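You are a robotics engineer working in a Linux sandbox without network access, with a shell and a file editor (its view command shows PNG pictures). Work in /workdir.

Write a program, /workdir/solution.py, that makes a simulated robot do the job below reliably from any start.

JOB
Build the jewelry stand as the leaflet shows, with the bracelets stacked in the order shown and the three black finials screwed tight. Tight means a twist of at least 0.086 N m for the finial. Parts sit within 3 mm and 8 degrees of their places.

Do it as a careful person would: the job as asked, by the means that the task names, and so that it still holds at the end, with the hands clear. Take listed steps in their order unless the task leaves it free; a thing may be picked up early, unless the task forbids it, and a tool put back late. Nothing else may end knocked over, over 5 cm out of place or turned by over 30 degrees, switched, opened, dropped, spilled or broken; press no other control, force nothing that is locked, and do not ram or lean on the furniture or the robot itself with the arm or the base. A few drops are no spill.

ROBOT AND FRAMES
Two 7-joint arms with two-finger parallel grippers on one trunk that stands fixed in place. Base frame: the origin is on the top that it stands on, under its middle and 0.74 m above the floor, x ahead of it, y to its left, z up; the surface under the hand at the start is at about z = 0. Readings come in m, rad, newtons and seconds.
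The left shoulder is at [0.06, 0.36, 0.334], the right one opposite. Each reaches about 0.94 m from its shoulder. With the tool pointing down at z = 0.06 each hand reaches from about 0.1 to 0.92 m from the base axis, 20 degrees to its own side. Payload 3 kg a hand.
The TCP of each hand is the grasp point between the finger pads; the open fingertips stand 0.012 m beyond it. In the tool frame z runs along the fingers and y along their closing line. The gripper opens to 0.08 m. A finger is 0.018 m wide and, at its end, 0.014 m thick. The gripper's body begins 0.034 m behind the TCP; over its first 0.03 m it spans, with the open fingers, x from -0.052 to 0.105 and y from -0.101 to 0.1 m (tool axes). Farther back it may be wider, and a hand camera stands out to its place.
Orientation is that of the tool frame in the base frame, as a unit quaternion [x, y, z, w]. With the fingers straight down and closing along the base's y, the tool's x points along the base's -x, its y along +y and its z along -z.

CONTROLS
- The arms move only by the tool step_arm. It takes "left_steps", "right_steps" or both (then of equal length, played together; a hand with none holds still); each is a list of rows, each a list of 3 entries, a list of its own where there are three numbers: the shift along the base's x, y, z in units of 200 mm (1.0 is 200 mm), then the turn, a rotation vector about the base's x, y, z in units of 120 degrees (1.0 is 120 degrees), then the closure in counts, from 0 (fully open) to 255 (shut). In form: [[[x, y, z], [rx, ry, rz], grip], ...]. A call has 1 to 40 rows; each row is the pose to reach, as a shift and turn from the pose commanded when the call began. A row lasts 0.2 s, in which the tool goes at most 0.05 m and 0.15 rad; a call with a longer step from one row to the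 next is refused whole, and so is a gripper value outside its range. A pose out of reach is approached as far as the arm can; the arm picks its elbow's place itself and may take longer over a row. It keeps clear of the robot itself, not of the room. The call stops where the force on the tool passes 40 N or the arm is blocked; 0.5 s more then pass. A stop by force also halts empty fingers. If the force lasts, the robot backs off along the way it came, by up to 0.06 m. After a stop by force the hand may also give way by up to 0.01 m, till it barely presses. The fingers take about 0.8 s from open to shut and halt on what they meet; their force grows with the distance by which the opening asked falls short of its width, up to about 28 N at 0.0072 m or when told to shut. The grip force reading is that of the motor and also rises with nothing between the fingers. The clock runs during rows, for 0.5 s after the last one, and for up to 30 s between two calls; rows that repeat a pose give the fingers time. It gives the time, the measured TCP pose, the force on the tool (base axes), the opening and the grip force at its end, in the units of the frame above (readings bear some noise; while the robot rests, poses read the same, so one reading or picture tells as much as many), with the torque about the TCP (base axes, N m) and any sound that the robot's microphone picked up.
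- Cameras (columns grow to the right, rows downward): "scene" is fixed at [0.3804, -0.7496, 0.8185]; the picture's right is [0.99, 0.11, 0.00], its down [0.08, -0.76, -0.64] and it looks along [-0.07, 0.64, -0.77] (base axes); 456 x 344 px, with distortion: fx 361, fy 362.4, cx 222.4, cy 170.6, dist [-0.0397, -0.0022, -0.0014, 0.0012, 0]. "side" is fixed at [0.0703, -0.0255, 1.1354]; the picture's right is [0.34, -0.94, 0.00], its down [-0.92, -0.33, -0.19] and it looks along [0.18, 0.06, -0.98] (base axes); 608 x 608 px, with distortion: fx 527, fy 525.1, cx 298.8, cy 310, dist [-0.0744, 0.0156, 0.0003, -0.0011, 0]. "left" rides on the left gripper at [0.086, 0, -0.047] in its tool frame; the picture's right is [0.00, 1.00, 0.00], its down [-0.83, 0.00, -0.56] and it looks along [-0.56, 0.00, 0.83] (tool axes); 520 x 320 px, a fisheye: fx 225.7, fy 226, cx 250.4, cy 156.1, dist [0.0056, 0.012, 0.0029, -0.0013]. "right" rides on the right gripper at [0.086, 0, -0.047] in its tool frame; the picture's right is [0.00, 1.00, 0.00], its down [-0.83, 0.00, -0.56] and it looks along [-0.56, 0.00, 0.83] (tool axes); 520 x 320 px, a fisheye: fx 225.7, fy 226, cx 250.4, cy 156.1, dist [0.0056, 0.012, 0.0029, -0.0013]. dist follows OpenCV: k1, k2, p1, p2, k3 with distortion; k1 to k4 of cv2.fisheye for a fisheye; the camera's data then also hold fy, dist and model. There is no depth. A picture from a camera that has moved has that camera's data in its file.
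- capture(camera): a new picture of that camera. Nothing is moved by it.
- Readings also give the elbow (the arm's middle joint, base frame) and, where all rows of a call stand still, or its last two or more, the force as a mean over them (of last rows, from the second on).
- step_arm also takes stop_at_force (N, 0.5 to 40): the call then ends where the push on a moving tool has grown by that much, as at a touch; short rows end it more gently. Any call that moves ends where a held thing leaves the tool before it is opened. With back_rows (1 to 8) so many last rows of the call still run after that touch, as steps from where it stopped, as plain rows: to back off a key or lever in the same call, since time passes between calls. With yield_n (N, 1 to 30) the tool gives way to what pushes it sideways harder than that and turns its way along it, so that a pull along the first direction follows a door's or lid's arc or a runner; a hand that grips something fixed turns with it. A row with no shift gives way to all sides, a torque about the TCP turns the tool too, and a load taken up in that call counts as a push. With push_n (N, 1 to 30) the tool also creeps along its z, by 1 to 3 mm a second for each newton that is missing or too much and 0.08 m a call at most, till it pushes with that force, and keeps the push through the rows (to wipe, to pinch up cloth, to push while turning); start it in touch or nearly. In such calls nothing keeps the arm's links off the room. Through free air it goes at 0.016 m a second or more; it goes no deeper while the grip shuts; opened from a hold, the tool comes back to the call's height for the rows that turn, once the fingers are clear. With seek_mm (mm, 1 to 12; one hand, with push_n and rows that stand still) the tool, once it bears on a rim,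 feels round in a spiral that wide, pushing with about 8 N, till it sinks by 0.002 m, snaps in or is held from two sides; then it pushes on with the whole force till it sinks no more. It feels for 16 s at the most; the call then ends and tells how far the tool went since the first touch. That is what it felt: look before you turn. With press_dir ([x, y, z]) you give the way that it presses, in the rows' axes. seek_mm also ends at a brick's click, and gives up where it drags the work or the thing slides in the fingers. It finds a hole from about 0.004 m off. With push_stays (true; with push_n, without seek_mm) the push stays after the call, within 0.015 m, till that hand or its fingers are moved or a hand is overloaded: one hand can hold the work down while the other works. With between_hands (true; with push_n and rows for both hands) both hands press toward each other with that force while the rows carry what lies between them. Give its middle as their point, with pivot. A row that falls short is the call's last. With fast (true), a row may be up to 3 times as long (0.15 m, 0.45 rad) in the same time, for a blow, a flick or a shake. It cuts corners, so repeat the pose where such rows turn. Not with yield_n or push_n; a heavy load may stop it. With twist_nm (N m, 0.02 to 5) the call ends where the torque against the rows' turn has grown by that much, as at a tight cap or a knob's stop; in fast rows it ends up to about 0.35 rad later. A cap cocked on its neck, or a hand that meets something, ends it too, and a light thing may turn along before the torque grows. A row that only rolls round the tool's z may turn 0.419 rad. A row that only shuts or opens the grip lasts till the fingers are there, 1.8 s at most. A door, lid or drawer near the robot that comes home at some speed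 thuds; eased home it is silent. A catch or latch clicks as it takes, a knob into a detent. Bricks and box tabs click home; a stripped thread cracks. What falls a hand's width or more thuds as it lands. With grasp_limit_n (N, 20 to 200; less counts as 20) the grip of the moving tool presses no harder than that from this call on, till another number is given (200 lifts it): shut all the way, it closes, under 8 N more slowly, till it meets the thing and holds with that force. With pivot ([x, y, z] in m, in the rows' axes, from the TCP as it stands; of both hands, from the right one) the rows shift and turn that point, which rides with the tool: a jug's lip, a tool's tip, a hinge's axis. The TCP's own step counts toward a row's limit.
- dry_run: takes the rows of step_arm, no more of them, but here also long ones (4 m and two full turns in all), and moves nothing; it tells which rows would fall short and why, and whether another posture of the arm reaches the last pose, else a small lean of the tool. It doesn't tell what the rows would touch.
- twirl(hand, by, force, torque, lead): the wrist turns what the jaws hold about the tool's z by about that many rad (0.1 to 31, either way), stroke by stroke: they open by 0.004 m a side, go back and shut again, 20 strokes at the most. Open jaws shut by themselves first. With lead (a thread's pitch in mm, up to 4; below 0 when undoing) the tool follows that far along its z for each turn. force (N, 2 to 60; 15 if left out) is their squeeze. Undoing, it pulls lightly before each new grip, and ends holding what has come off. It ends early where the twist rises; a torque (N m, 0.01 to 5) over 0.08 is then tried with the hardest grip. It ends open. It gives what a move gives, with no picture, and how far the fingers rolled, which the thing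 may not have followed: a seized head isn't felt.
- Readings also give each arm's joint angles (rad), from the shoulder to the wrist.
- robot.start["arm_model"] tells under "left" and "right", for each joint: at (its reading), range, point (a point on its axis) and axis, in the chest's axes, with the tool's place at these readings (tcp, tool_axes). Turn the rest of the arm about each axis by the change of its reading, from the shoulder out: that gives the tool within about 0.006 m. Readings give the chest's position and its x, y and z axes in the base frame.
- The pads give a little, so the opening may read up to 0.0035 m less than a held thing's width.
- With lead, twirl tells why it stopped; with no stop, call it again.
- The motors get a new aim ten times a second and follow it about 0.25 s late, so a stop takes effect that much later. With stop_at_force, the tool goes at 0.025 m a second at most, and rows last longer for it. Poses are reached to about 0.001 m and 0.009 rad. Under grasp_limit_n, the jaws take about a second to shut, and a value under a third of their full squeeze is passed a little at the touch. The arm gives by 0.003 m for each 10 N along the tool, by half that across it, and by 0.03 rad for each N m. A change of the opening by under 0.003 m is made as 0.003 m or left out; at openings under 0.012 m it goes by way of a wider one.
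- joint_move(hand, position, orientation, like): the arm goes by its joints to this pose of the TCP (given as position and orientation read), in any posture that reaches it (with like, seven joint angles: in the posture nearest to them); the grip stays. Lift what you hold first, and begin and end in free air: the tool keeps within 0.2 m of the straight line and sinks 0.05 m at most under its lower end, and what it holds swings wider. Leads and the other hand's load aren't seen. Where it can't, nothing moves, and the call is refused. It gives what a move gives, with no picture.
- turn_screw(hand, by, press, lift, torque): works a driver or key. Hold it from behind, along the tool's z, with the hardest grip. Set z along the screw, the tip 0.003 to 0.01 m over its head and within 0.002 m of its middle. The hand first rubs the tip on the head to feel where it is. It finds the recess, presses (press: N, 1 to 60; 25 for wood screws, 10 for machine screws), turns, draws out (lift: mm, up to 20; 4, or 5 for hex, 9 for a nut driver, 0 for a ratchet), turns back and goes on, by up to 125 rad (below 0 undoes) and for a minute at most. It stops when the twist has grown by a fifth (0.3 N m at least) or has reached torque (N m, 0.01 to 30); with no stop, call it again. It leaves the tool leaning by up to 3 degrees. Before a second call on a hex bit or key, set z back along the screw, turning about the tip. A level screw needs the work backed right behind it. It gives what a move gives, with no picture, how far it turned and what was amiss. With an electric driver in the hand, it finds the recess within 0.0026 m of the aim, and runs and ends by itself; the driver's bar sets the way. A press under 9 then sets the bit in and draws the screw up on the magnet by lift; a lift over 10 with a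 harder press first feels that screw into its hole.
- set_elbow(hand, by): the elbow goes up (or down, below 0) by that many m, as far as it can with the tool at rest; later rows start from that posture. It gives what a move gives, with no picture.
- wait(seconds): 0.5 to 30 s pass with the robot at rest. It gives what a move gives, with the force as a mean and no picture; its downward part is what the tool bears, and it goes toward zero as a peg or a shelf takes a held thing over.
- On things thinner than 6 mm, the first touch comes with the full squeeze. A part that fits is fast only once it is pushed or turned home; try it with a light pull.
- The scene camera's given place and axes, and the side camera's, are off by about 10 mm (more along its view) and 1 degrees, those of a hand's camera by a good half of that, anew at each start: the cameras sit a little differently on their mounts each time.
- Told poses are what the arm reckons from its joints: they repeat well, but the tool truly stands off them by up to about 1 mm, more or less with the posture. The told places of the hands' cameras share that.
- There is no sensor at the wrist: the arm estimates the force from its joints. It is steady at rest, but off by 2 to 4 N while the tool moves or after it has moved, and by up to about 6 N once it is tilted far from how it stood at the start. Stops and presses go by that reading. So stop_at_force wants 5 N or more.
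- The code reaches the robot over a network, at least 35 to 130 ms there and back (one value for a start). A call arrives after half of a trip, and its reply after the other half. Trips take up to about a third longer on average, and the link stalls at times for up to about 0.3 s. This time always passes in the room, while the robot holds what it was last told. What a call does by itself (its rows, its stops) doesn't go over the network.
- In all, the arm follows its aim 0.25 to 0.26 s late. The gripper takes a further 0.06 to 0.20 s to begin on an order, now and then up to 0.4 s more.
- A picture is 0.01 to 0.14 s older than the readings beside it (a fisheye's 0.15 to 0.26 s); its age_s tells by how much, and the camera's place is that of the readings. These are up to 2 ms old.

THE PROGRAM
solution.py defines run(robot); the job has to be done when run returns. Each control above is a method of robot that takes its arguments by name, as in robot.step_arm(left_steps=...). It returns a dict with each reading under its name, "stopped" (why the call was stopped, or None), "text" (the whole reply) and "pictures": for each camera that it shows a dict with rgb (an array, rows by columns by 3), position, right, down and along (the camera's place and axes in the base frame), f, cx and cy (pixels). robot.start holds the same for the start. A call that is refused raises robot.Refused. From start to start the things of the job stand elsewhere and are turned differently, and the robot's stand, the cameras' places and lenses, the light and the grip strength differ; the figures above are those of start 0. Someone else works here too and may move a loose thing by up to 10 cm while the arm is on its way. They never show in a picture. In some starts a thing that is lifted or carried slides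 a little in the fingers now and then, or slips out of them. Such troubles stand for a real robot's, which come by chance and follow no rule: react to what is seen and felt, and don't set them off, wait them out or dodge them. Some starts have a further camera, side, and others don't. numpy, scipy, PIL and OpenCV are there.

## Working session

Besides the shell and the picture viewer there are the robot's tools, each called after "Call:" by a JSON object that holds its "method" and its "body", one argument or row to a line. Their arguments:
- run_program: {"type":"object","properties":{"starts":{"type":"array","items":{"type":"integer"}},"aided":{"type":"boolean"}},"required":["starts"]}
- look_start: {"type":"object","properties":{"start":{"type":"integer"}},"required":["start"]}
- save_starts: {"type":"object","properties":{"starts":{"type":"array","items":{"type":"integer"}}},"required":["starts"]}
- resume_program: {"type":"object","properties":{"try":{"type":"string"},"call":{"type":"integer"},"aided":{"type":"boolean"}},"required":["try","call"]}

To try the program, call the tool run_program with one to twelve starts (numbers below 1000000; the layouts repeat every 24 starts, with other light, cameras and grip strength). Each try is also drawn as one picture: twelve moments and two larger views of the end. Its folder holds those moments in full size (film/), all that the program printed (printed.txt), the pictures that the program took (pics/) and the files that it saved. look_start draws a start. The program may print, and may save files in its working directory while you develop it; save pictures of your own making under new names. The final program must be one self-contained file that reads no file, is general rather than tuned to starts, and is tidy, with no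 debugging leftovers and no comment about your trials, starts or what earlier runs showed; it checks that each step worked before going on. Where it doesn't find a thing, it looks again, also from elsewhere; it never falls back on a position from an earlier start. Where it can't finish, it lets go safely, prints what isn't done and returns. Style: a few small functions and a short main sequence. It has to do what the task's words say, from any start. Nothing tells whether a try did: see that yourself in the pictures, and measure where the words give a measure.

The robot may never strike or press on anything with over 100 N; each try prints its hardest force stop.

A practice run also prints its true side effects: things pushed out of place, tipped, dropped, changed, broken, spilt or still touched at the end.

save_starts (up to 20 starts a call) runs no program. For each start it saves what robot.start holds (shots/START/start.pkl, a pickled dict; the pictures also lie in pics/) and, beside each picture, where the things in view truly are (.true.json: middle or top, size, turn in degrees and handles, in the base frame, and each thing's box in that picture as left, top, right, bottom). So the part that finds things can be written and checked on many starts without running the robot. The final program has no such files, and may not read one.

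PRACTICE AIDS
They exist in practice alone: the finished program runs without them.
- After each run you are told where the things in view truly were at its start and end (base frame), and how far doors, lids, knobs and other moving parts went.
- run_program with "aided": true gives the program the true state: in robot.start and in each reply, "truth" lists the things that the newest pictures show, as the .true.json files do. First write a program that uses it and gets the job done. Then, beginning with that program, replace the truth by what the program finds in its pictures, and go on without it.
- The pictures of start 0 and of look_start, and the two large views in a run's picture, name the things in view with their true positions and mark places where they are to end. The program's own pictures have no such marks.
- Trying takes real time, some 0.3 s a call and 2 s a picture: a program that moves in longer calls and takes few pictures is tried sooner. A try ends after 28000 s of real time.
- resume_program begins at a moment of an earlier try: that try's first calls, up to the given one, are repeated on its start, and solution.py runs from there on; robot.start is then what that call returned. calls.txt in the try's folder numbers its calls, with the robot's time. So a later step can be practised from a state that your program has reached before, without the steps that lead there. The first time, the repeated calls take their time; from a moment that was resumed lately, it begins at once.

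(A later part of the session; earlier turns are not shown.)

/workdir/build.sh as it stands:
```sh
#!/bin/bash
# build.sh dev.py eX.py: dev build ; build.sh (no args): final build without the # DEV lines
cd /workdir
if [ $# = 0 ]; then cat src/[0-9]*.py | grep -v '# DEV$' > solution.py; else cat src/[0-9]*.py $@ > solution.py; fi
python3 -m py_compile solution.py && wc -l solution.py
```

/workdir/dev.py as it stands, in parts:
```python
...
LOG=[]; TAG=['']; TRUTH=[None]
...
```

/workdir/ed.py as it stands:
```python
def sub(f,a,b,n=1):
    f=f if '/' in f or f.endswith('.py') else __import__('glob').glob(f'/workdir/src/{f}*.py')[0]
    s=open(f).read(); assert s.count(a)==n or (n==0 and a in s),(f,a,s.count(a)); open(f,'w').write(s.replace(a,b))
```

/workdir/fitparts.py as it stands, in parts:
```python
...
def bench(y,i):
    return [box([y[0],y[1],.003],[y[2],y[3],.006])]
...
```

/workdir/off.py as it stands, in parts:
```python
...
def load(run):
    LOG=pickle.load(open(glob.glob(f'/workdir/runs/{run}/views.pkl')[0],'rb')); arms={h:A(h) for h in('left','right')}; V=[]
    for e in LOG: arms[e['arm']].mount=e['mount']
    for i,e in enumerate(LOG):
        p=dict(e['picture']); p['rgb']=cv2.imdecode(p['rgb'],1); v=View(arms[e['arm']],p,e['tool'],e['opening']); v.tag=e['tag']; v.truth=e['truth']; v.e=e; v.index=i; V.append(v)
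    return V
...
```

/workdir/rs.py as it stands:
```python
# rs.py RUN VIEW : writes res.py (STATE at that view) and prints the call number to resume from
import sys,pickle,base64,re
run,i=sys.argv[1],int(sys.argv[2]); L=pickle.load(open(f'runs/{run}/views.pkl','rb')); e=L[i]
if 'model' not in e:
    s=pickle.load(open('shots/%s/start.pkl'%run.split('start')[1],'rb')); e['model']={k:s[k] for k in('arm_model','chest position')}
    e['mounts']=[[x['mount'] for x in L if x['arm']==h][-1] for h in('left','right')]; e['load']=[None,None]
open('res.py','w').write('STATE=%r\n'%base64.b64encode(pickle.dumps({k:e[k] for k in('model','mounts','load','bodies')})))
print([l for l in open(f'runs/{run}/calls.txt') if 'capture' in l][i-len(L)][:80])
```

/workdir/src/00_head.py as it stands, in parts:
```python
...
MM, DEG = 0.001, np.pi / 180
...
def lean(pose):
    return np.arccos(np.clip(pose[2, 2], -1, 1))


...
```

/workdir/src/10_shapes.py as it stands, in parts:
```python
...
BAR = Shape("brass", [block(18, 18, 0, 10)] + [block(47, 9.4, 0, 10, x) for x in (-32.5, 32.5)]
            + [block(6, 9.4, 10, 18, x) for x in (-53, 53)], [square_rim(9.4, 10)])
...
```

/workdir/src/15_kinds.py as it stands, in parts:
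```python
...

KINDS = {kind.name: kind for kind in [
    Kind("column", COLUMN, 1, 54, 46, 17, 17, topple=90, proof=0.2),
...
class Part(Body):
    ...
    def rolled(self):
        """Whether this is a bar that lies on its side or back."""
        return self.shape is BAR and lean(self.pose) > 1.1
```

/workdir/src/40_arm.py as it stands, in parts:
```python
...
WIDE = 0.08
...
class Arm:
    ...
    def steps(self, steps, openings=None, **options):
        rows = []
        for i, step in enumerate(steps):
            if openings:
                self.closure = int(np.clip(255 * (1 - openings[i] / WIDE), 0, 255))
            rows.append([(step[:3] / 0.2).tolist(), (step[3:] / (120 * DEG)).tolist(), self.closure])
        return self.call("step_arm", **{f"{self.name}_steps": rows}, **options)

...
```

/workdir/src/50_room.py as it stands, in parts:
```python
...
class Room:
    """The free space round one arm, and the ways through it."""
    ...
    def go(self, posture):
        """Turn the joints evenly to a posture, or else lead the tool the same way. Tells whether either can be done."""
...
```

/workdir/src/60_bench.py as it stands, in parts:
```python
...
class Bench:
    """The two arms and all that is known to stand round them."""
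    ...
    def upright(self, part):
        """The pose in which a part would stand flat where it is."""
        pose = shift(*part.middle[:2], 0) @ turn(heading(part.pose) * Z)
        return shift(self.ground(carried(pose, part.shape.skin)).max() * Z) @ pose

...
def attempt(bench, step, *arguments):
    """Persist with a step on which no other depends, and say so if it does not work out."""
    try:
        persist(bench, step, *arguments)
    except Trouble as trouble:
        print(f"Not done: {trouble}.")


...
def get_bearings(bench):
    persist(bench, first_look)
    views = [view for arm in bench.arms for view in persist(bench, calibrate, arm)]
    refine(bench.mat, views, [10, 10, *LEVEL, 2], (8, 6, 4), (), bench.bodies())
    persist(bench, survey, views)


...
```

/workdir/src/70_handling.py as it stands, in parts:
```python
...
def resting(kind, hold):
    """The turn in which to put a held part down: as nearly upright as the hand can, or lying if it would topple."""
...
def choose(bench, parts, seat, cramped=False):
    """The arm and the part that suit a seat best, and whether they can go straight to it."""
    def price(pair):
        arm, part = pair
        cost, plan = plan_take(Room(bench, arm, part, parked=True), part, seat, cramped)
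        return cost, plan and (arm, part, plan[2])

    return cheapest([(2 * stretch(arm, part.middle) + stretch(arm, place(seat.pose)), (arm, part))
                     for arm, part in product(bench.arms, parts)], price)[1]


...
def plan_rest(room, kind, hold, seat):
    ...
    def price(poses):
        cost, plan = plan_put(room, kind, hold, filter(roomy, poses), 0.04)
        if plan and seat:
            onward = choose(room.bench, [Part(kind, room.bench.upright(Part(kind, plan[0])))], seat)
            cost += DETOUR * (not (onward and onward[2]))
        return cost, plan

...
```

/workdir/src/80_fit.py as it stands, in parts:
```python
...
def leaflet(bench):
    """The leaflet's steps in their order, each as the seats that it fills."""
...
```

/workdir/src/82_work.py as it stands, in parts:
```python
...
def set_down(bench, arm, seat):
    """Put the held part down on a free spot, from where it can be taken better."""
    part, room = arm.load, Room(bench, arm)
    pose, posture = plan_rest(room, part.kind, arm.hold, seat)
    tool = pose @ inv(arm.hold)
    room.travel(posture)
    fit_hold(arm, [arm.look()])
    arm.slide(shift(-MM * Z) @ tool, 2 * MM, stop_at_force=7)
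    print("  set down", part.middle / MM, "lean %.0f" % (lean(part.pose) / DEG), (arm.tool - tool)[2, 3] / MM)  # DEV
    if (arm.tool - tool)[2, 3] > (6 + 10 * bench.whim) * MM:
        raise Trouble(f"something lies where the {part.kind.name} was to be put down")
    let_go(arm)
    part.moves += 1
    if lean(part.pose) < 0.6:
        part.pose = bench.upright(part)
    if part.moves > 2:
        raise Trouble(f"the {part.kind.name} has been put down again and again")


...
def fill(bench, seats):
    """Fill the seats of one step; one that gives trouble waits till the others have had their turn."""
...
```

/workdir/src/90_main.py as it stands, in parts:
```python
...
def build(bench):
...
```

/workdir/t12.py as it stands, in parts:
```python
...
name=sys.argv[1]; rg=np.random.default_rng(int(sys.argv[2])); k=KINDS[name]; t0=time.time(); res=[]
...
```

```bash
cd /workdir && python3 - <<'EOF'
from ed import sub
sub('70','''    """The arm and the part that suit a seat best, and whether they can go straight to it."""''','''    """The arm and the part that suit a seat best, and whether they get the part seated, or else on its feet."""''')
sub('70','''        return cost, plan and (arm, part, plan[2])
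''','''        return cost, plan and (arm, part, plan[2] or part.toppled and lean(resting(part.kind, plan[0].hold)) < STEADY)
''')
sub('70','''            onward = choose(room.bench, [Part(kind, room.bench.upright(Part(kind, plan[0])))], seat)
''','''            part = Part(kind, plan[0])
            onward = choose(room.bench, [part if part.toppled else Part(kind, room.bench.upright(part))], seat)
''')
sub('15','''        return self.shape is BAR and lean(self.pose) > 1.1
''','''        return self.shape is BAR and lean(self.pose) > 1.1

    @property
    def toppled(self):
        return self.kind.topple and lean(self.pose) > STEADY
''')
sub('15','''KINDS = {''','''STEADY = 0.6  # the lean from which a part comes back on its feet
KINDS = {''')
sub('82','if lean(part.pose) < 0.6:','if lean(part.pose) < STEADY:')
EOF
grep -H -B3 "slipped" runs/0{21,25,26,27,28,29,30,31,32}_*/printed.txt 2>/dev/null | grep -E "slipped" | sed 's/runs.//; s/.printed.txt.//; s/Trying again: the//; s/slipped.*//' | tr '\n' ';'; echo; cat lay.py | cut -c1-200
```

```text
021_start7 red bracelet ;025_start47 bar ;026_start24 finial ;026_start25 yellow bracelet ;026_start25 bar ;026_start26 cup ;026_start28 bar ;026_start28 finial ;026_start39 red bracelet ;027_start59 red bracelet ;027_start59 yellow bracelet ;027_start65 tall post ;027_start65 bar ;027_start66 teal bracelet ;027_start69 bar ;031_start48 teal bracelet ;031_start48 bar ;031_start51 yellow bracelet ;031_start51 medium post ;031_start52 cone ;031_start52 bar ;031_start55 cone ;032_start51 cone ;032_start51 column ;032_start51 bar ;032_start55 cone ;032_start55 cone ;032_start55 cone ;
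LAY={0: (0.5524, 0.3032, 0.3375), 1: (0.4609, 0.227, 0.3031), 2: (0.5688, 0.3893, 0.2751), 3: (0.4487, 0.499, 0.3545), 4: (0.4236, 0.5565, 0.2528), 5: (0.5669, 0.2877, 0.3403), 6: (0.4774, 0.5089, 0.2
def layout(robot): return min(LAY,key=lambda n:norm(np.subtract(LAY[n],robot.start["left_position"])))
```

```bash
cd /workdir
cat > e5.py <<'EOF'
# deliberate drops at random moments of the carry
RNG=[None]; P={}; DEF=[.4]; DROPPED={}
_route=Room.route
def route(self,goal):
    way=_route(self,goal); arm=self.arm
    if arm.load and arm.well_held and DROPPED.get(arm.load.kind.name,0)<arm.load.kind.count and RNG[0].random()<P.get(arm.load.kind.name.split()[-1],DEF[0]):
        Q=np.r_[[arm.joints],way]; L=np.cumsum(np.r_[0,abs(np.diff(Q,axis=0)).max(1)+.5]); u=RNG[0].random()*L[-1]; k=np.searchsorted(L,u)
        for q in list(Q[1:k])+[Q[k-1]+(u-L[k-1])/(L[k]-L[k-1])*(Q[k]-Q[k-1])]: self.go(q)
        DROPPED[arm.load.kind.name]=DROPPED.get(arm.load.kind.name,0)+1
        print('>>> DROP',arm.load.kind.name,arm.load.middle/MM,'v%d'%len(LOG))
        arm.steps([np.zeros(6)]*4,[min(WIDE,arm.opening+.01)]*3+[0])
        print('>>> still held',arm.opening); return _route(self,goal)
    return way
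Room.route=route
@wrap
def run(robot):
    RNG[0]=np.random.default_rng(int(np.sum(robot.start['pictures']['left']['rgb'],dtype=np.int64)))
    bench=Bench(robot); get_bearings(bench)
    for seats in leaflet(bench):
        TAG[0]=seats[0].kind.name
        try: fill(bench,seats)
        except Trouble as t:
            print('FAILSTEP',t,'v%d'%len(LOG)); attempt(bench,stand_clear)
            if TAG[0]!='finial': break
    print('DONE')
EOF
./build.sh dev.py e5.py
```

```text
1976 solution.py
```

Call:
{"method": "run_program", "body": {
  "starts": [0,1,2,3,5,6,8,10,11,12,13,14],
  "aided": true
}}

```text
start 0: the program ran to its end; ended at 2364 s after 1310 calls; force stops 0; side effects: none; picture: runs/033_start0/film.png
truly, at the start (base frame, m): marble base middle [0.346, -0.05, 0.026], turned -90.0 degrees; bracelet column middle [0.404, -0.26, 0.042], turned -34.0 degrees; resin bracelet middle [0.218, -0.394, 0.014], turned 129.0 degrees; resin bracelet middle [0.198, -0.276, 0.012], turned 176.0 degrees; resin bracelet middle [0.479, -0.406, 0.014], turned -68.0 degrees; ring cone middle [0.399, 0.16, 0.035], turned -177.0 degrees; ring cone middle [0.447, -0.054, 0.035], turned 84.0 degrees; earring cup middle [0.464, -0.125, 0.015], turned -90.0 degrees; tall brass post middle [0.441, 0.205, 0.111], turned -90.0 degrees; necklace bar middle [0.306, 0.36, 0.01], turned 42.0 degrees; medium brass post middle [0.441, 0.26, 0.091], turned -90.0 degrees; necklace bar middle [0.384, 0.299, 0.015], turned -84.0 degrees; short brass post middle [0.441, 0.15, 0.071], turned -90.0 degrees; necklace bar middle [0.197, -0.013, 0.013], turned 62.0 degrees; finial middle [0.213, 0.393, 0.012], turned 94.0 degrees; finial middle [0.209, 0.218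, 0.016], turned -105.0 degrees
truly, at the end (base frame, m): marble base middle [0.346, -0.05, 0.026], turned -90.0 degrees; bracelet column middle [0.321, 0.038, 0.06], turned 40.0 degrees; resin bracelet middle [0.321, 0.038, 0.032], turned 66.0 degrees; resin bracelet middle [0.321, 0.038, 0.048], turned -69.0 degrees; resin bracelet middle [0.324, 0.038, 0.064], turned -53.0 degrees; ring cone middle [0.314, -0.086, 0.053], turned -63.0 degrees; ring cone middle [0.314, -0.038, 0.053], turned 118.0 degrees; earring cup middle [0.318, -0.148, 0.027], turned 62.0 degrees; tall brass post middle [0.394, 0.04, 0.129], turned -92.0 degrees; necklace bar middle [0.394, 0.04, 0.223], turned 88.0 degrees; medium brass post middle [0.394, -0.05, 0.109], turned 177.0 degrees; necklace bar middle [0.394, -0.14, 0.143], turned -95.0 degrees; short brass post middle [0.394, -0.14, 0.089], turned -93.0 degrees; necklace bar middle [0.394, -0.05, 0.183], turned 86.0 degrees; finial middle [0.394, 0.04, 0.235], turned -12.0 degrees; finial middle [0.394, -0.05, 0.195], turned -34.0 degrees

start 1: the program ran to its end; ended at 2482 s after 1305 calls; force stops 0; side effects: none; picture: runs/033_start1/film.png
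truly, at the start (base frame, m): marble base middle [0.346, -0.05, 0.026], turned -90.0 degrees; bracelet column middle [0.46, -0.202, 0.042], turned 9.0 degrees; resin bracelet middle [0.211, -0.428, 0.012], turned -135.0 degrees; resin bracelet middle [0.237, -0.282, 0.014], turned -153.0 degrees; resin bracelet middle [0.357, -0.411, 0.014], turned -35.0 degrees; ring cone middle [0.479, 0.069, 0.035], turned -19.0 degrees; ring cone middle [0.374, -0.254, 0.035], turned 10.0 degrees; earring cup middle [0.464, -0.125, 0.015], turned -90.0 degrees; tall brass post middle [0.441, 0.205, 0.111], turned -90.0 degrees; necklace bar middle [0.466, 0.353, 0.015], turned -100.0 degrees; medium brass post middle [0.441, 0.26, 0.091], turned -90.0 degrees; necklace bar middle [0.187, 0.342, 0.009], turned 81.0 degrees; short brass post middle [0.441, 0.15, 0.071], turned -90.0 degrees; necklace bar middle [0.198, 0.007, 0.012], turned -108.0 degrees; finial middle [0.257, 0.198, 0.018], turned 93.0 degrees; finial middle [0.332, 0.395, 0.012], turned 177.0 degrees
truly, at the end (base frame, m): marble base middle [0.346, -0.05, 0.026], turned -90.0 degrees; bracelet column middle [0.32, 0.038, 0.06], turned 16.0 degrees; resin bracelet middle [0.321, 0.038, 0.032], turned -141.0 degrees; resin bracelet middle [0.321, 0.037, 0.048], turned -79.0 degrees; resin bracelet middle [0.321, 0.038, 0.064], turned 36.0 degrees; ring cone middle [0.314, -0.038, 0.053], turned 60.0 degrees; ring cone middle [0.314, -0.086, 0.053], turned -38.0 degrees; earring cup middle [0.318, -0.148, 0.027], turned -3.0 degrees; tall brass post middle [0.394, 0.04, 0.129], turned 87.0 degrees; necklace bar middle [0.394, -0.14, 0.143], turned 84.0 degrees; medium brass post middle [0.394, -0.05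, 0.109], turned 177.0 degrees; necklace bar middle [0.394, 0.04, 0.223], turned 85.0 degrees; short brass post middle [0.394, -0.14, 0.089], turned 178.0 degrees; necklace bar middle [0.394, -0.05, 0.183], turned -99.0 degrees; finial middle [0.394, -0.14, 0.155], turned 82.0 degrees; finial middle [0.394, 0.04, 0.235], turned -93.0 degrees

start 2: the program ran to its end; ended at 1635 s after 919 calls; force stops 0; side effects: none; picture: runs/033_start2/film.png
truly, at the start (base frame, m): marble base middle [0.346, -0.05, 0.026], turned -90.0 degrees; bracelet column middle [0.456, -0.27, 0.042], turned -21.0 degrees; resin bracelet middle [0.275, -0.397, 0.014], turned -32.0 degrees; resin bracelet middle [0.286, -0.265, 0.014], turned -90.0 degrees; resin bracelet middle [0.457, -0.392, 0.014], turned -136.0 degrees; ring cone middle [0.401, 0.15, 0.035], turned -129.0 degrees; ring cone middle [0.485, 0.088, 0.035], turned 102.0 degrees; earring cup middle [0.464, -0.125, 0.015], turned -90.0 degrees; tall brass post middle [0.441, 0.205, 0.111], turned -90.0 degrees; necklace bar middle [0.469, 0.31, 0.015], turned 167.0 degrees; medium brass post middle [0.441, 0.26, 0.091], turned -90.0 degrees; necklace bar middle [0.239, 0.368, 0.01], turned 45.0 degrees; short brass post middle [0.441, 0.15, 0.071], turned -90.0 degrees; necklace bar middle [0.356, 0.19, 0.023], turned -90.0 degrees; finial middle [0.21, 0.149, 0.016], turned -3.0 degrees; finial middle [0.249, 0.099, 0.018], turned 96.0 degrees
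truly, at the end (base frame, m): marble base middle [0.346, -0.05, 0.026], turned -90.0 degrees; bracelet column middle [0.32, 0.038, 0.06], turned 102.0 degrees; resin bracelet middle [0.321, 0.038, 0.032], turned -64.0 degrees; resin bracelet middle [0.319, 0.038, 0.048], turned -96.0 degrees; resin bracelet middle [0.32, 0.038, 0.064], turned 102.0 degrees; ring cone middle [0.314, -0.086, 0.053], turned -53.0 degrees; ring cone middle [0.314, -0.038, 0.053], turned -141.0 degrees; earring cup middle [0.318, -0.148, 0.027], turned -41.0 degrees; tall brass post middle [0.566, 0.164, 0.091], turned -92.0 degrees; necklace bar middle [0.469, 0.31, 0.015], turned 167.0 degrees; medium brass post middle [0.441, 0.26, 0.091], turned -90.0 degrees; necklace bar middle [0.239, 0.368, 0.01], turned 45.0 degrees; short brass post middle [0.441, 0.15, 0.071], turned -90.0 degrees; necklace bar middle [0.356, 0.19, 0.023], turned -90.0 degrees; finial middle [0.21, 0.149, 0.016], turned -3.0 degrees; finial middle [0.249, 0.099, 0.018], turned 96.0 degrees

start 3: the program ran to its end; ended at 2319 s after 1399 calls; force stops 0; side effects: none; picture: runs/033_start3/film.png
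truly, at the start (base frame, m): marble base middle [0.3, 0.041, 0.026], turned -76.0 degrees; bracelet column middle [0.394, -0.161, 0.042], turned 121.0 degrees; resin bracelet middle [0.182, -0.235, 0.011], turned -59.0 degrees; resin bracelet middle [0.286, -0.165, 0.014], turned -90.0 degrees; resin bracelet middle [0.337, -0.376, 0.012], turned -96.0 degrees; ring cone middle [0.473, 0.143, 0.035], turned -136.0 degrees; ring cone middle [0.46, 0.064, 0.035], turned -112.0 degrees; earring cup middle [0.464, -0.025, 0.015], turned -90.0 degrees; tall brass post middle [0.441, 0.305, 0.111], turned -90.0 degrees; necklace bar middle [0.328, 0.486, 0.013], turned -64.0 degrees; medium brass post middle [0.441, 0.36, 0.091], turned -90.0 degrees; necklace bar middle [0.339, 0.294, 0.023], turned 134.0 degrees; short brass post middle [0.441, 0.25, 0.071], turned -90.0 degrees; necklace bar middle [0.199, 0.263, 0.009], turned -86.0 degrees; finial middle [0.409, 0.437, 0.018], turned 40.0 degrees; finial middle [0.461, 0.442, 0.018], turned -85.0 degrees
truly, at the end (base frame, m): marble base middle [0.3, 0.041, 0.026], turned -76.0 degrees; bracelet column middle [0.254, 0.12, 0.06], turned -153.0 degrees; resin bracelet middle [0.255, 0.12, 0.032], turned 65.0 degrees; resin bracelet middle [0.255, 0.121, 0.048], turned 2.0 degrees; resin bracelet middle [0.255, 0.121, 0.064], turned -36.0 degrees; ring cone middle [0.278, -0.001, 0.053], turned 178.0 degrees; ring cone middle [0.267, 0.045, 0.053], turned 153.0 degrees; earring cup middle [0.296, -0.06, 0.027], turned 45.0 degrees; tall brass post middle [0.325, 0.14, 0.128], turned -169.0 degrees; necklace bar middle [0.347, 0.053, 0.183], turned 102.0 degrees; medium brass post middle [0.347, 0.053, 0.108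], turned -169.0 degrees; necklace bar middle [0.369, -0.035, 0.143], turned 97.0 degrees; short brass post middle [0.369, -0.035, 0.088], turned -169.0 degrees; necklace bar middle [0.325, 0.14, 0.223], turned 100.0 degrees; finial middle [0.347, 0.053, 0.195], turned -25.0 degrees; finial middle [0.369, -0.035, 0.155], turned 154.0 degrees

start 5: the program ran to its end; ended at 2075 s after 1172 calls; force stops 1, the hardest at 40 N; side effects: none; picture: runs/033_start5/film.png
truly, at the start (base frame, m): marble base middle [0.346, -0.05, 0.026], turned -90.0 degrees; bracelet column middle [0.467, -0.212, 0.042], turned 108.0 degrees; resin bracelet middle [0.225, -0.391, 0.014], turned -36.0 degrees; resin bracelet middle [0.224, -0.259, 0.014], turned -53.0 degrees; resin bracelet middle [0.354, -0.347, 0.014], turned -90.0 degrees; ring cone middle [0.454, -0.04, 0.035], turned -145.0 degrees; ring cone middle [0.308, -0.224, 0.035], turned 98.0 degrees; earring cup middle [0.464, -0.125, 0.015], turned -90.0 degrees; tall brass post middle [0.441, 0.205, 0.111], turned -90.0 degrees; necklace bar middle [0.226, 0.231, 0.019], turned -160.0 degrees; medium brass post middle [0.441, 0.26, 0.091], turned -90.0 degrees; necklace bar middle [0.196, 0.114, 0.012], turned -73.0 degrees; short brass post middle [0.441, 0.15, 0.071], turned -90.0 degrees; necklace bar middle [0.245, 0.322, 0.015], turned -125.0 degrees; finial middle [0.328, 0.363, 0.012], turned -161.0 degrees; finial middle [0.401, 0.207, 0.018], turned 66.0 degrees
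truly, at the end (base frame, m): marble base middle [0.346, -0.05, 0.026], turned -90.0 degrees; bracelet column middle [0.32, 0.038, 0.06], turned 104.0 degrees; resin bracelet middle [0.32, 0.039, 0.032], turned 115.0 degrees; resin bracelet middle [0.318, 0.041, 0.048], turned 19.0 degrees; resin bracelet middle [0.32, 0.039, 0.064], turned 54.0 degrees; ring cone middle [0.314, -0.038, 0.053], turned 138.0 degrees; ring cone middle [0.314, -0.086, 0.053], turned -96.0 degrees; earring cup middle [0.319, -0.148, 0.027], turned -35.0 degrees; tall brass post middle [0.394, 0.04, 0.129], turned 90.0 degrees; necklace bar middle [0.394, -0.14, 0.143], turned 90.0 degrees; medium brass post middle [0.394, -0.05, 0.109], turned 180.0 degrees; necklace bar middle [0.394, -0.05, 0.183], turned -90.0 degrees; short brass post middle [0.394, -0.14, 0.089], turned -180.0 degrees; necklace bar middle [0.462, -0.031, 0.015], turned 120.0 degrees; finial middle [0.328, 0.363, 0.012], turned -161.0 degrees; finial middle [0.401, 0.207, 0.018], turned 66.0 degrees

start 6: the program ran to its end; ended at 1250 s after 728 calls; force stops 0; side effects: none; picture: runs/033_start6/film.png
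truly, at the start (base frame, m): marble base middle [0.252, 0.108, 0.026], turned 90.0 degrees; bracelet column middle [0.407, -0.121, 0.042], turned 178.0 degrees; resin bracelet middle [0.236, -0.23, 0.014], turned -90.0 degrees; resin bracelet middle [0.11, -0.215, 0.008], turned -92.0 degrees; resin bracelet middle [0.332, -0.221, 0.014], turned -173.0 degrees; ring cone middle [0.43, 0.252, 0.035], turned 11.0 degrees; ring cone middle [0.302, -0.11, 0.035], turned 166.0 degrees; earring cup middle [0.389, -0.001, 0.015], turned -123.0 degrees; tall brass post middle [0.391, 0.355, 0.111], turned -90.0 degrees; necklace bar middle [0.301, 0.551, 0.009], turned -178.0 degrees; medium brass post middle [0.391, 0.41, 0.091], turned -90.0 degrees; necklace bar middle [0.297, 0.362, 0.021], turned 31.0 degrees; short brass post middle [0.391, 0.3, 0.071], turned -90.0 degrees; necklace bar middle [0.461, 0.463, 0.009], turned -98.0 degrees; finial middle [0.193, 0.55, 0.012], turned 11.0 degrees; finial middle [0.379, 0.472, 0.018], turned -80.0 degrees
truly, at the end (base frame, m): marble base middle [0.252, 0.108, 0.026], turned 90.0 degrees; bracelet column middle [0.277, 0.02, 0.06], turned -140.0 degrees; resin bracelet middle [0.277, 0.019, 0.032], turned 20.0 degrees; resin bracelet middle [0.278, 0.02, 0.048], turned -111.0 degrees; resin bracelet middle [0.278, 0.021, 0.064], turned -113.0 degrees; ring cone middle [0.284, 0.144, 0.053], turned -31.0 degrees; ring cone middle [0.284, 0.096, 0.053], turned -137.0 degrees; earring cup middle [0.281, 0.206, 0.027], turned 174.0 degrees; tall brass post middle [0.203, 0.019, 0.129], turned 0.0 degrees; necklace bar middle [0.301, 0.551, 0.009], turned -178.0 degrees; medium brass post middle [0.253, 0.168,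 0.03], turned 9.0 degrees; necklace bar middle [0.297, 0.362, 0.021], turned 31.0 degrees; short brass post middle [0.391, 0.3, 0.071], turned -90.0 degrees; necklace bar middle [0.461, 0.463, 0.009], turned -98.0 degrees; finial middle [0.193, 0.55, 0.012], turned 11.0 degrees; finial middle [0.379, 0.472, 0.018], turned -80.0 degrees

start 8: the program ran to its end; ended at 2391 s after 1293 calls; force stops 0; side effects: none; picture: runs/033_start8/film.png
truly, at the start (base frame, m): marble base middle [0.268, 0.204, 0.026], turned -102.0 degrees; bracelet column middle [0.402, -0.01, 0.042], turned 86.0 degrees; resin bracelet middle [0.081, -0.159, 0.008], turned 117.0 degrees; resin bracelet middle [0.205, -0.012, 0.014], turned -171.0 degrees; resin bracelet middle [0.283, -0.119, 0.014], turned -21.0 degrees; ring cone middle [0.416, 0.354, 0.035], turned 109.0 degrees; ring cone middle [0.396, 0.246, 0.035], turned -72.0 degrees; earring cup middle [0.416, 0.172, 0.015], turned 169.0 degrees; tall brass post middle [0.391, 0.455, 0.111], turned -90.0 degrees; necklace bar middle [0.445, 0.573, 0.015], turned -92.0 degrees; medium brass post middle [0.391, 0.51, 0.091], turned -90.0 degrees; necklace bar middle [0.267, 0.571, 0.015], turned 174.0 degrees; short brass post middle [0.391, 0.4, 0.071], turned -90.0 degrees; necklace bar middle [0.155, 0.49, 0.014], turned 25.0 degrees; finial middle [0.26, 0.642, 0.012], turned -116.0 degrees; finial middle [0.44, 0.487, 0.018], turned -3.0 degrees
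truly, at the end (base frame, m): marble base middle [0.268, 0.204, 0.026], turned -102.0 degrees; bracelet column middle [0.261, 0.295, 0.06], turned 123.0 degrees; resin bracelet middle [0.261, 0.296, 0.032], turned -107.0 degrees; resin bracelet middle [0.26, 0.297, 0.048], turned 87.0 degrees; resin bracelet middle [0.261, 0.296, 0.064], turned 11.0 degrees; ring cone middle [0.23, 0.176, 0.053], turned -113.0 degrees; ring cone middle [0.239, 0.223, 0.053], turned -81.0 degrees; earring cup middle [0.22, 0.114, 0.027], turned 112.0 degrees; tall brass post middle [0.334, 0.282, 0.129], turned -104.0 degrees; necklace bar middle [0.296, 0.106, 0.143], turned -108.0 degrees; medium brass post middle [0.315, 0.194, 0.109], turned -105.0 degrees; necklace bar middle [0.334, 0.282, 0.223], turned 75.0 degrees; short brass post middle [0.296, 0.106, 0.089], turned 166.0 degrees; necklace bar middle [0.315, 0.194, 0.183], turned -111.0 degrees; finial middle [0.315, 0.194, 0.195], turned 38.0 degrees; finial middle [0.296, 0.106, 0.155], turned -103.0 degrees

start 10: the program ran to its end; ended at 2189 s after 1232 calls; force stops 0; side effects: none; picture: runs/033_start10/film.png
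truly, at the start (base frame, m): marble base middle [0.243, -0.031, 0.026], turned 0.0 degrees; bracelet column middle [0.414, -0.319, 0.042], turned -96.0 degrees; resin bracelet middle [0.229, -0.454, 0.014], turned -90.0 degrees; resin bracelet middle [0.23, -0.339, 0.014], turned -90.0 degrees; resin bracelet middle [0.368, -0.511, 0.014], turned -136.0 degrees; ring cone middle [0.432, -0.05, 0.035], turned -176.0 degrees; ring cone middle [0.393, -0.133, 0.035], turned 78.0 degrees; earring cup middle [0.377, -0.233, 0.015], turned 18.0 degrees; tall brass post middle [0.386, 0.131, 0.111], turned -90.0 degrees; necklace bar middle [0.304, 0.274, 0.015], turned 87.0 degrees; medium brass post middle [0.386, 0.186, 0.091], turned -90.0 degrees; necklace bar middle [0.234, 0.32, 0.012], turned 67.0 degrees; short brass post middle [0.386, 0.076, 0.071], turned -90.0 degrees; necklace bar middle [0.347, 0.138, 0.015], turned -84.0 degrees; finial middle [0.372, 0.255, 0.018], turned 169.0 degrees; finial middle [0.188, 0.099, 0.018], turned 150.0 degrees
truly, at the end (base frame, m): marble base middle [0.243, -0.031, 0.026], turned 0.0 degrees; bracelet column middle [0.155, -0.057, 0.06], turned -142.0 degrees; resin bracelet middle [0.154, -0.057, 0.032], turned 34.0 degrees; resin bracelet middle [0.154, -0.057, 0.048], turned 117.0 degrees; resin bracelet middle [0.154, -0.056, 0.064], turned -135.0 degrees; ring cone middle [0.279, -0.063, 0.053], turned 152.0 degrees; ring cone middle [0.231, -0.062, 0.053], turned 15.0 degrees; earring cup middle [0.341, -0.058, 0.027], turned 137.0 degrees; tall brass post middle [0.152, 0.017, 0.129], turned -2.0 degrees; necklace bar middle [0.243, 0.017, 0.183], turned -7.0 degrees; medium brass post middle [0.242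, 0.017, 0.109], turned -93.0 degrees; necklace bar middle [0.332, 0.018, 0.143], turned 174.0 degrees; short brass post middle [0.332, 0.018, 0.089], turned 178.0 degrees; necklace bar middle [0.152, 0.017, 0.223], turned 175.0 degrees; finial middle [0.242, 0.017, 0.195], turned 131.0 degrees; finial middle [0.152, 0.017, 0.235], turned 67.0 degrees

start 11: the program ran to its end; ended at 3369 s after 2165 calls; force stops 0; side effects: none; picture: runs/033_start11/film.png
truly, at the start (base frame, m): marble base middle [0.346, -0.1, 0.026], turned -90.0 degrees; bracelet column middle [0.441, -0.288, 0.042], turned 105.0 degrees; resin bracelet middle [0.286, -0.43, 0.014], turned -90.0 degrees; resin bracelet middle [0.257, -0.322, 0.014], turned 44.0 degrees; resin bracelet middle [0.46, -0.401, 0.014], turned 151.0 degrees; ring cone middle [0.467, 0.039, 0.035], turned -55.0 degrees; ring cone middle [0.462, -0.215, 0.035], turned 113.0 degrees; earring cup middle [0.467, -0.142, 0.015], turned -93.0 degrees; tall brass post middle [0.441, 0.155, 0.111], turned -90.0 degrees; necklace bar middle [0.237, 0.03, 0.015], turned 105.0 degrees; medium brass post middle [0.441, 0.21, 0.091], turned -90.0 degrees; necklace bar middle [0.334, 0.153, 0.023], turned -90.0 degrees; short brass post middle [0.441, 0.1, 0.071], turned -90.0 degrees; necklace bar middle [0.226, 0.208, 0.017], turned -40.0 degrees; finial middle [0.364, 0.256, 0.018], turned 115.0 degrees; finial middle [0.38, 0.132, 0.018], turned 151.0 degrees
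truly, at the end (base frame, m): marble base middle [0.346, -0.1, 0.026], turned -90.0 degrees; bracelet column middle [0.32, -0.012, 0.06], turned -146.0 degrees; resin bracelet middle [0.32, -0.012, 0.032], turned -17.0 degrees; resin bracelet middle [0.321, -0.011, 0.048], turned 12.0 degrees; resin bracelet middle [0.32, -0.012, 0.064], turned 42.0 degrees; ring cone middle [0.314, -0.136, 0.053], turned 34.0 degrees; ring cone middle [0.315, -0.088, 0.053], turned 125.0 degrees; earring cup middle [0.318, -0.197, 0.027], turned 27.0 degrees; tall brass post middle [0.394, -0.01, 0.129], turned 0.0 degrees; necklace bar middle [0.394, -0.01, 0.223], turned -90.0 degrees; medium brass post middle [0.394, -0.1, 0.109], turned -90.0 degrees; necklace bar middle [0.394, -0.1, 0.183], turned -90.0 degrees; short brass post middle [0.394, -0.19, 0.089], turned -93.0 degrees; necklace bar middle [0.394, -0.189, 0.143], turned -93.0 degrees; finial middle [0.439, 0.4, 0.012], turned -23.0 degrees; finial middle [0.384, 0.222, 0.018], turned -133.0 degrees

start 12: the program ran to its end; ended at 1864 s after 1080 calls; force stops 0; side effects: none; picture: runs/033_start12/film.png
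truly, at the start (base frame, m): marble base middle [0.346, -0.05, 0.026], turned -90.0 degrees; bracelet column middle [0.469, -0.248, 0.042], turned 75.0 degrees; resin bracelet middle [0.189, -0.339, 0.012], turned 79.0 degrees; resin bracelet middle [0.286, -0.265, 0.014], turned -90.0 degrees; resin bracelet middle [0.283, -0.478, 0.011], turned 77.0 degrees; ring cone middle [0.466, 0.05, 0.035], turned -90.0 degrees; ring cone middle [0.359, 0.122, 0.035], turned 151.0 degrees; earring cup middle [0.464, -0.125, 0.015], turned -90.0 degrees; tall brass post middle [0.441, 0.205, 0.111], turned -90.0 degrees; necklace bar middle [0.207, -0.014, 0.013], turned -98.0 degrees; medium brass post middle [0.441, 0.26, 0.091], turned -90.0 degrees; necklace bar middle [0.354, 0.224, 0.023], turned -55.0 degrees; short brass post middle [0.441, 0.15, 0.071], turned -90.0 degrees; necklace bar middle [0.469, 0.347, 0.015], turned -64.0 degrees; finial middle [0.21, 0.099, 0.016], turned -46.0 degrees; finial middle [0.378, 0.389, 0.012], turned 131.0 degrees
truly, at the end (base frame, m): marble base middle [0.346, -0.05, 0.026], turned -90.0 degrees; bracelet column middle [0.32, 0.038, 0.06], turned 94.0 degrees; resin bracelet middle [0.319, 0.037, 0.032], turned 1.0 degrees; resin bracelet middle [0.321, 0.038, 0.048], turned -160.0 degrees; resin bracelet middle [0.321, 0.038, 0.064], turned -54.0 degrees; ring cone middle [0.314, -0.086, 0.053], turned -13.0 degrees; ring cone middle [0.314, -0.038, 0.053], turned 28.0 degrees; earring cup middle [0.318, -0.148, 0.027], turned 145.0 degrees; tall brass post middle [0.394, 0.04, 0.129], turned -90.0 degrees; necklace bar middle [0.394, -0.05, 0.183], turned 90.0 degrees; medium brass post middle [0.394, -0.05,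 0.109], turned 180.0 degrees; necklace bar middle [0.394, -0.14, 0.143], turned -90.0 degrees; short brass post middle [0.394, -0.14, 0.089], turned -180.0 degrees; necklace bar middle [0.472, 0.002, 0.015], turned 102.0 degrees; finial middle [0.21, 0.099, 0.016], turned -46.0 degrees; finial middle [0.378, 0.389, 0.012], turned 131.0 degrees

start 13: the program ran to its end; ended at 2415 s after 1415 calls; force stops 0; side effects: none; picture: runs/033_start13/film.png
truly, at the start (base frame, m): marble base middle [0.346, 0.05, 0.026], turned -90.0 degrees; bracelet column middle [0.467, -0.128, 0.042], turned -109.0 degrees; resin bracelet middle [0.126, -0.152, 0.008], turned -31.0 degrees; resin bracelet middle [0.25, -0.304, 0.014], turned -105.0 degrees; resin bracelet middle [0.455, -0.346, 0.014], turned -79.0 degrees; ring cone middle [0.48, 0.17, 0.035], turned -17.0 degrees; ring cone middle [0.458, 0.041, 0.035], turned 127.0 degrees; earring cup middle [0.464, -0.025, 0.015], turned -90.0 degrees; tall brass post middle [0.441, 0.305, 0.111], turned -90.0 degrees; necklace bar middle [0.235, 0.316, 0.019], turned -58.0 degrees; medium brass post middle [0.441, 0.36, 0.091], turned -90.0 degrees; necklace bar middle [0.306, 0.29, 0.023], turned -90.0 degrees; short brass post middle [0.441, 0.25, 0.071], turned -90.0 degrees; necklace bar middle [0.379, 0.317, 0.022], turned 130.0 degrees; finial middle [0.398, 0.483, 0.012], turned -86.0 degrees; finial middle [0.317, 0.447, 0.018], turned -126.0 degrees
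truly, at the end (base frame, m): marble base middle [0.346, 0.05, 0.026], turned -90.0 degrees; bracelet column middle [0.321, 0.138, 0.06], turned -34.0 degrees; resin bracelet middle [0.321, 0.138, 0.032], turned 180.0 degrees; resin bracelet middle [0.321, 0.138, 0.048], turned -124.0 degrees; resin bracelet middle [0.32, 0.139, 0.064], turned 41.0 degrees; ring cone middle [0.315, 0.062, 0.053], turned 20.0 degrees; ring cone middle [0.315, 0.014, 0.053], turned 94.0 degrees; earring cup middle [0.319, -0.047, 0.027], turned -117.0 degrees; tall brass post middle [0.395, 0.14, 0.129], turned -93.0 degrees; necklace bar middle [0.395, 0.14, 0.223], turned -98.0 degrees; medium brass post middle [0.395, 0.05, 0.109], turned 178.0 degrees; necklace bar middle [0.395, 0.05, 0.183], turned 83.0 degrees; short brass post middle [0.394, -0.04, 0.089], turned -3.0 degrees; necklace bar middle [0.395, -0.04, 0.143], turned -95.0 degrees; finial middle [0.395, 0.14, 0.235], turned 104.0 degrees; finial middle [0.394, -0.04, 0.155], turned 109.0 degrees

start 14: the program ran to its end; ended at 2527 s after 1458 calls; force stops 0; side effects: none; picture: runs/033_start14/film.png
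truly, at the start (base frame, m): marble base middle [0.346, 0.05, 0.026], turned -90.0 degrees; bracelet column middle [0.4, -0.145, 0.042], turned -62.0 degrees; resin bracelet middle [0.172, -0.223, 0.008], turned 98.0 degrees; resin bracelet middle [0.286, -0.165, 0.014], turned -90.0 degrees; resin bracelet middle [0.481, -0.257, 0.014], turned -108.0 degrees; ring cone middle [0.466, 0.15, 0.035], turned -90.0 degrees; ring cone middle [0.471, 0.069, 0.035], turned -91.0 degrees; earring cup middle [0.464, -0.025, 0.015], turned -90.0 degrees; tall brass post middle [0.441, 0.305, 0.111], turned -90.0 degrees; necklace bar middle [0.216, 0.283, 0.017], turned 62.0 degrees; medium brass post middle [0.441, 0.36, 0.091], turned -90.0 degrees; necklace bar middle [0.306, 0.29, 0.023], turned -90.0 degrees; short brass post middle [0.441, 0.25, 0.071], turned -90.0 degrees; necklace bar middle [0.502, 0.395, 0.014], turned 65.0 degrees; finial middle [0.226, 0.12, 0.018], turned -107.0 degrees; finial middle [0.339, 0.504, 0.012], turned 37.0 degrees
truly, at the end (base frame, m): marble base middle [0.346, 0.05, 0.026], turned -90.0 degrees; bracelet column middle [0.319, 0.138, 0.06], turned 176.0 degrees; resin bracelet middle [0.321, 0.138, 0.032], turned -44.0 degrees; resin bracelet middle [0.322, 0.139, 0.048], turned 110.0 degrees; resin bracelet middle [0.321, 0.139, 0.064], turned 39.0 degrees; ring cone middle [0.314, 0.062, 0.053], turned -114.0 degrees; ring cone middle [0.314, 0.014, 0.053], turned -139.0 degrees; earring cup middle [0.318, -0.047, 0.027], turned -19.0 degrees; tall brass post middle [0.394, 0.14, 0.129], turned -93.0 degrees; necklace bar middle [0.394, 0.14, 0.223], turned 87.0 degrees; medium brass post middle [0.394, 0.05, 0.109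], turned -93.0 degrees; necklace bar middle [0.394, 0.05, 0.183], turned -98.0 degrees; short brass post middle [0.394, -0.04, 0.089], turned 177.0 degrees; necklace bar middle [0.394, -0.04, 0.143], turned 92.0 degrees; finial middle [0.394, -0.04, 0.155], turned -41.0 degrees; finial middle [0.394, 0.05, 0.195], turned -84.0 degrees
```

```bash
cd /workdir; cat > dr.sh <<'EOF'
#!/bin/bash
# dr.sh RUN: drops, troubles and outcome per start, compact
for f in $(ls -v runs/$1_*/printed.txt); do echo -n "$(basename $(dirname $f) | sed 's/.*start//'): "; grep -E '^(>>>|Trying|Not done|FAILSTEP|DONE|Traceback|[A-Za-z]*Error)' $f | sed -E 's/>>> DROP ([a-z ]*) \[.*\] (v[0-9]*)/<\1 \2>/; s/Trying again: the ([a-z ]*) slipped.*/~\1/; s/Trying again: (the )?//; s/is in sight and within reach/reach/; s/fingers met something on their way down to the/met/; s/is not where it was/gone/; s/cannot be gripped where it lies/nogrip/' | awk '/^~/ && p ~ /^</ {p=$0; next} {p=$0; print}' | uniq -c | sed -E 's/^ *1 //; s/^ *([0-9]+) /\1x /' | tr '\n' ' '; echo; done
EOF
chmod +x dr.sh; ./dr.sh 033
```

```text
0: <column v36> <cup v71> <red bracelet v95> <teal bracelet v133> <finial v250> DONE 
1: <cone v22> <cone v34> right arm has no clear way. <column v77> <cup v105> <red bracelet v115> <short post v162> met bar. <finial v254> DONE 
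2: <cone v22> <cone v34> <column v64> <red bracelet v104> <yellow bracelet v130> <tall post v156> 3x no tall post reach. tall post nogrip. tall post gone. 4x no tall post reach. tall post nogrip. FAILSTEP the tall post could not be fitted v228 DONE 
3: <cup v43> <red bracelet v74> <yellow bracelet v93> <medium post v133> <finial v202> <finial v208> <finial v220> 3x fingers missed the finial. DONE 
5: <cone v22> <column v52> <teal bracelet v113> <bar v162> <bar v174> <bar v186> 5x no bar reach. bar gone. 5x no bar reach. FAILSTEP the bar could not be fitted v288 DONE 
6: <column v36> <red bracelet v48> <yellow bracelet v72> <medium post v112> medium post gone. 5x no medium post reach. medium post nogrip. 2x no medium post reach. medium post gone. FAILSTEP the medium post could not be fitted v184 DONE 
8: <cone v34> <column v69> <medium post v137> no medium post reach. <short post v162> <bar v178> <bar v223> DONE 
10: <cone v29> <cone v41> <teal bracelet v116> <bar v158> bar gone. DONE 
11: <cone v22> <cup v61> <red bracelet v85> <bar v169> <bar v198> <finial v235> <finial v262> <finial v274> 7x finial has been put down again and again. FAILSTEP the finial could not be fitted v379 something lies where the finial was to be put down. 10x finial has been put down again and again. FAILSTEP the finial could not be fitted v510 DONE 
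12: <cup v43> ~red bracelet left arm stopped on its way. ~yellow bracelet <short post v135> <bar v156> 3x no bar reach. bar gone. no bar reach. bar gone. 3x no bar reach. bar gone. no bar reach. FAILSTEP the bar could not be fitted v259 DONE 
13: <cone v22> <cup v61> <teal bracelet v94> <short post v127> short post has moved. short post gone. <finial v235> <finial v277> <finial v289> DONE 
14: <cup v43> <red bracelet v62> <yellow bracelet v88> <medium post v128> no medium post reach. <bar v173> <finial v233> <finial v245> finial is not on its stud. <finial v272> DONE 
```

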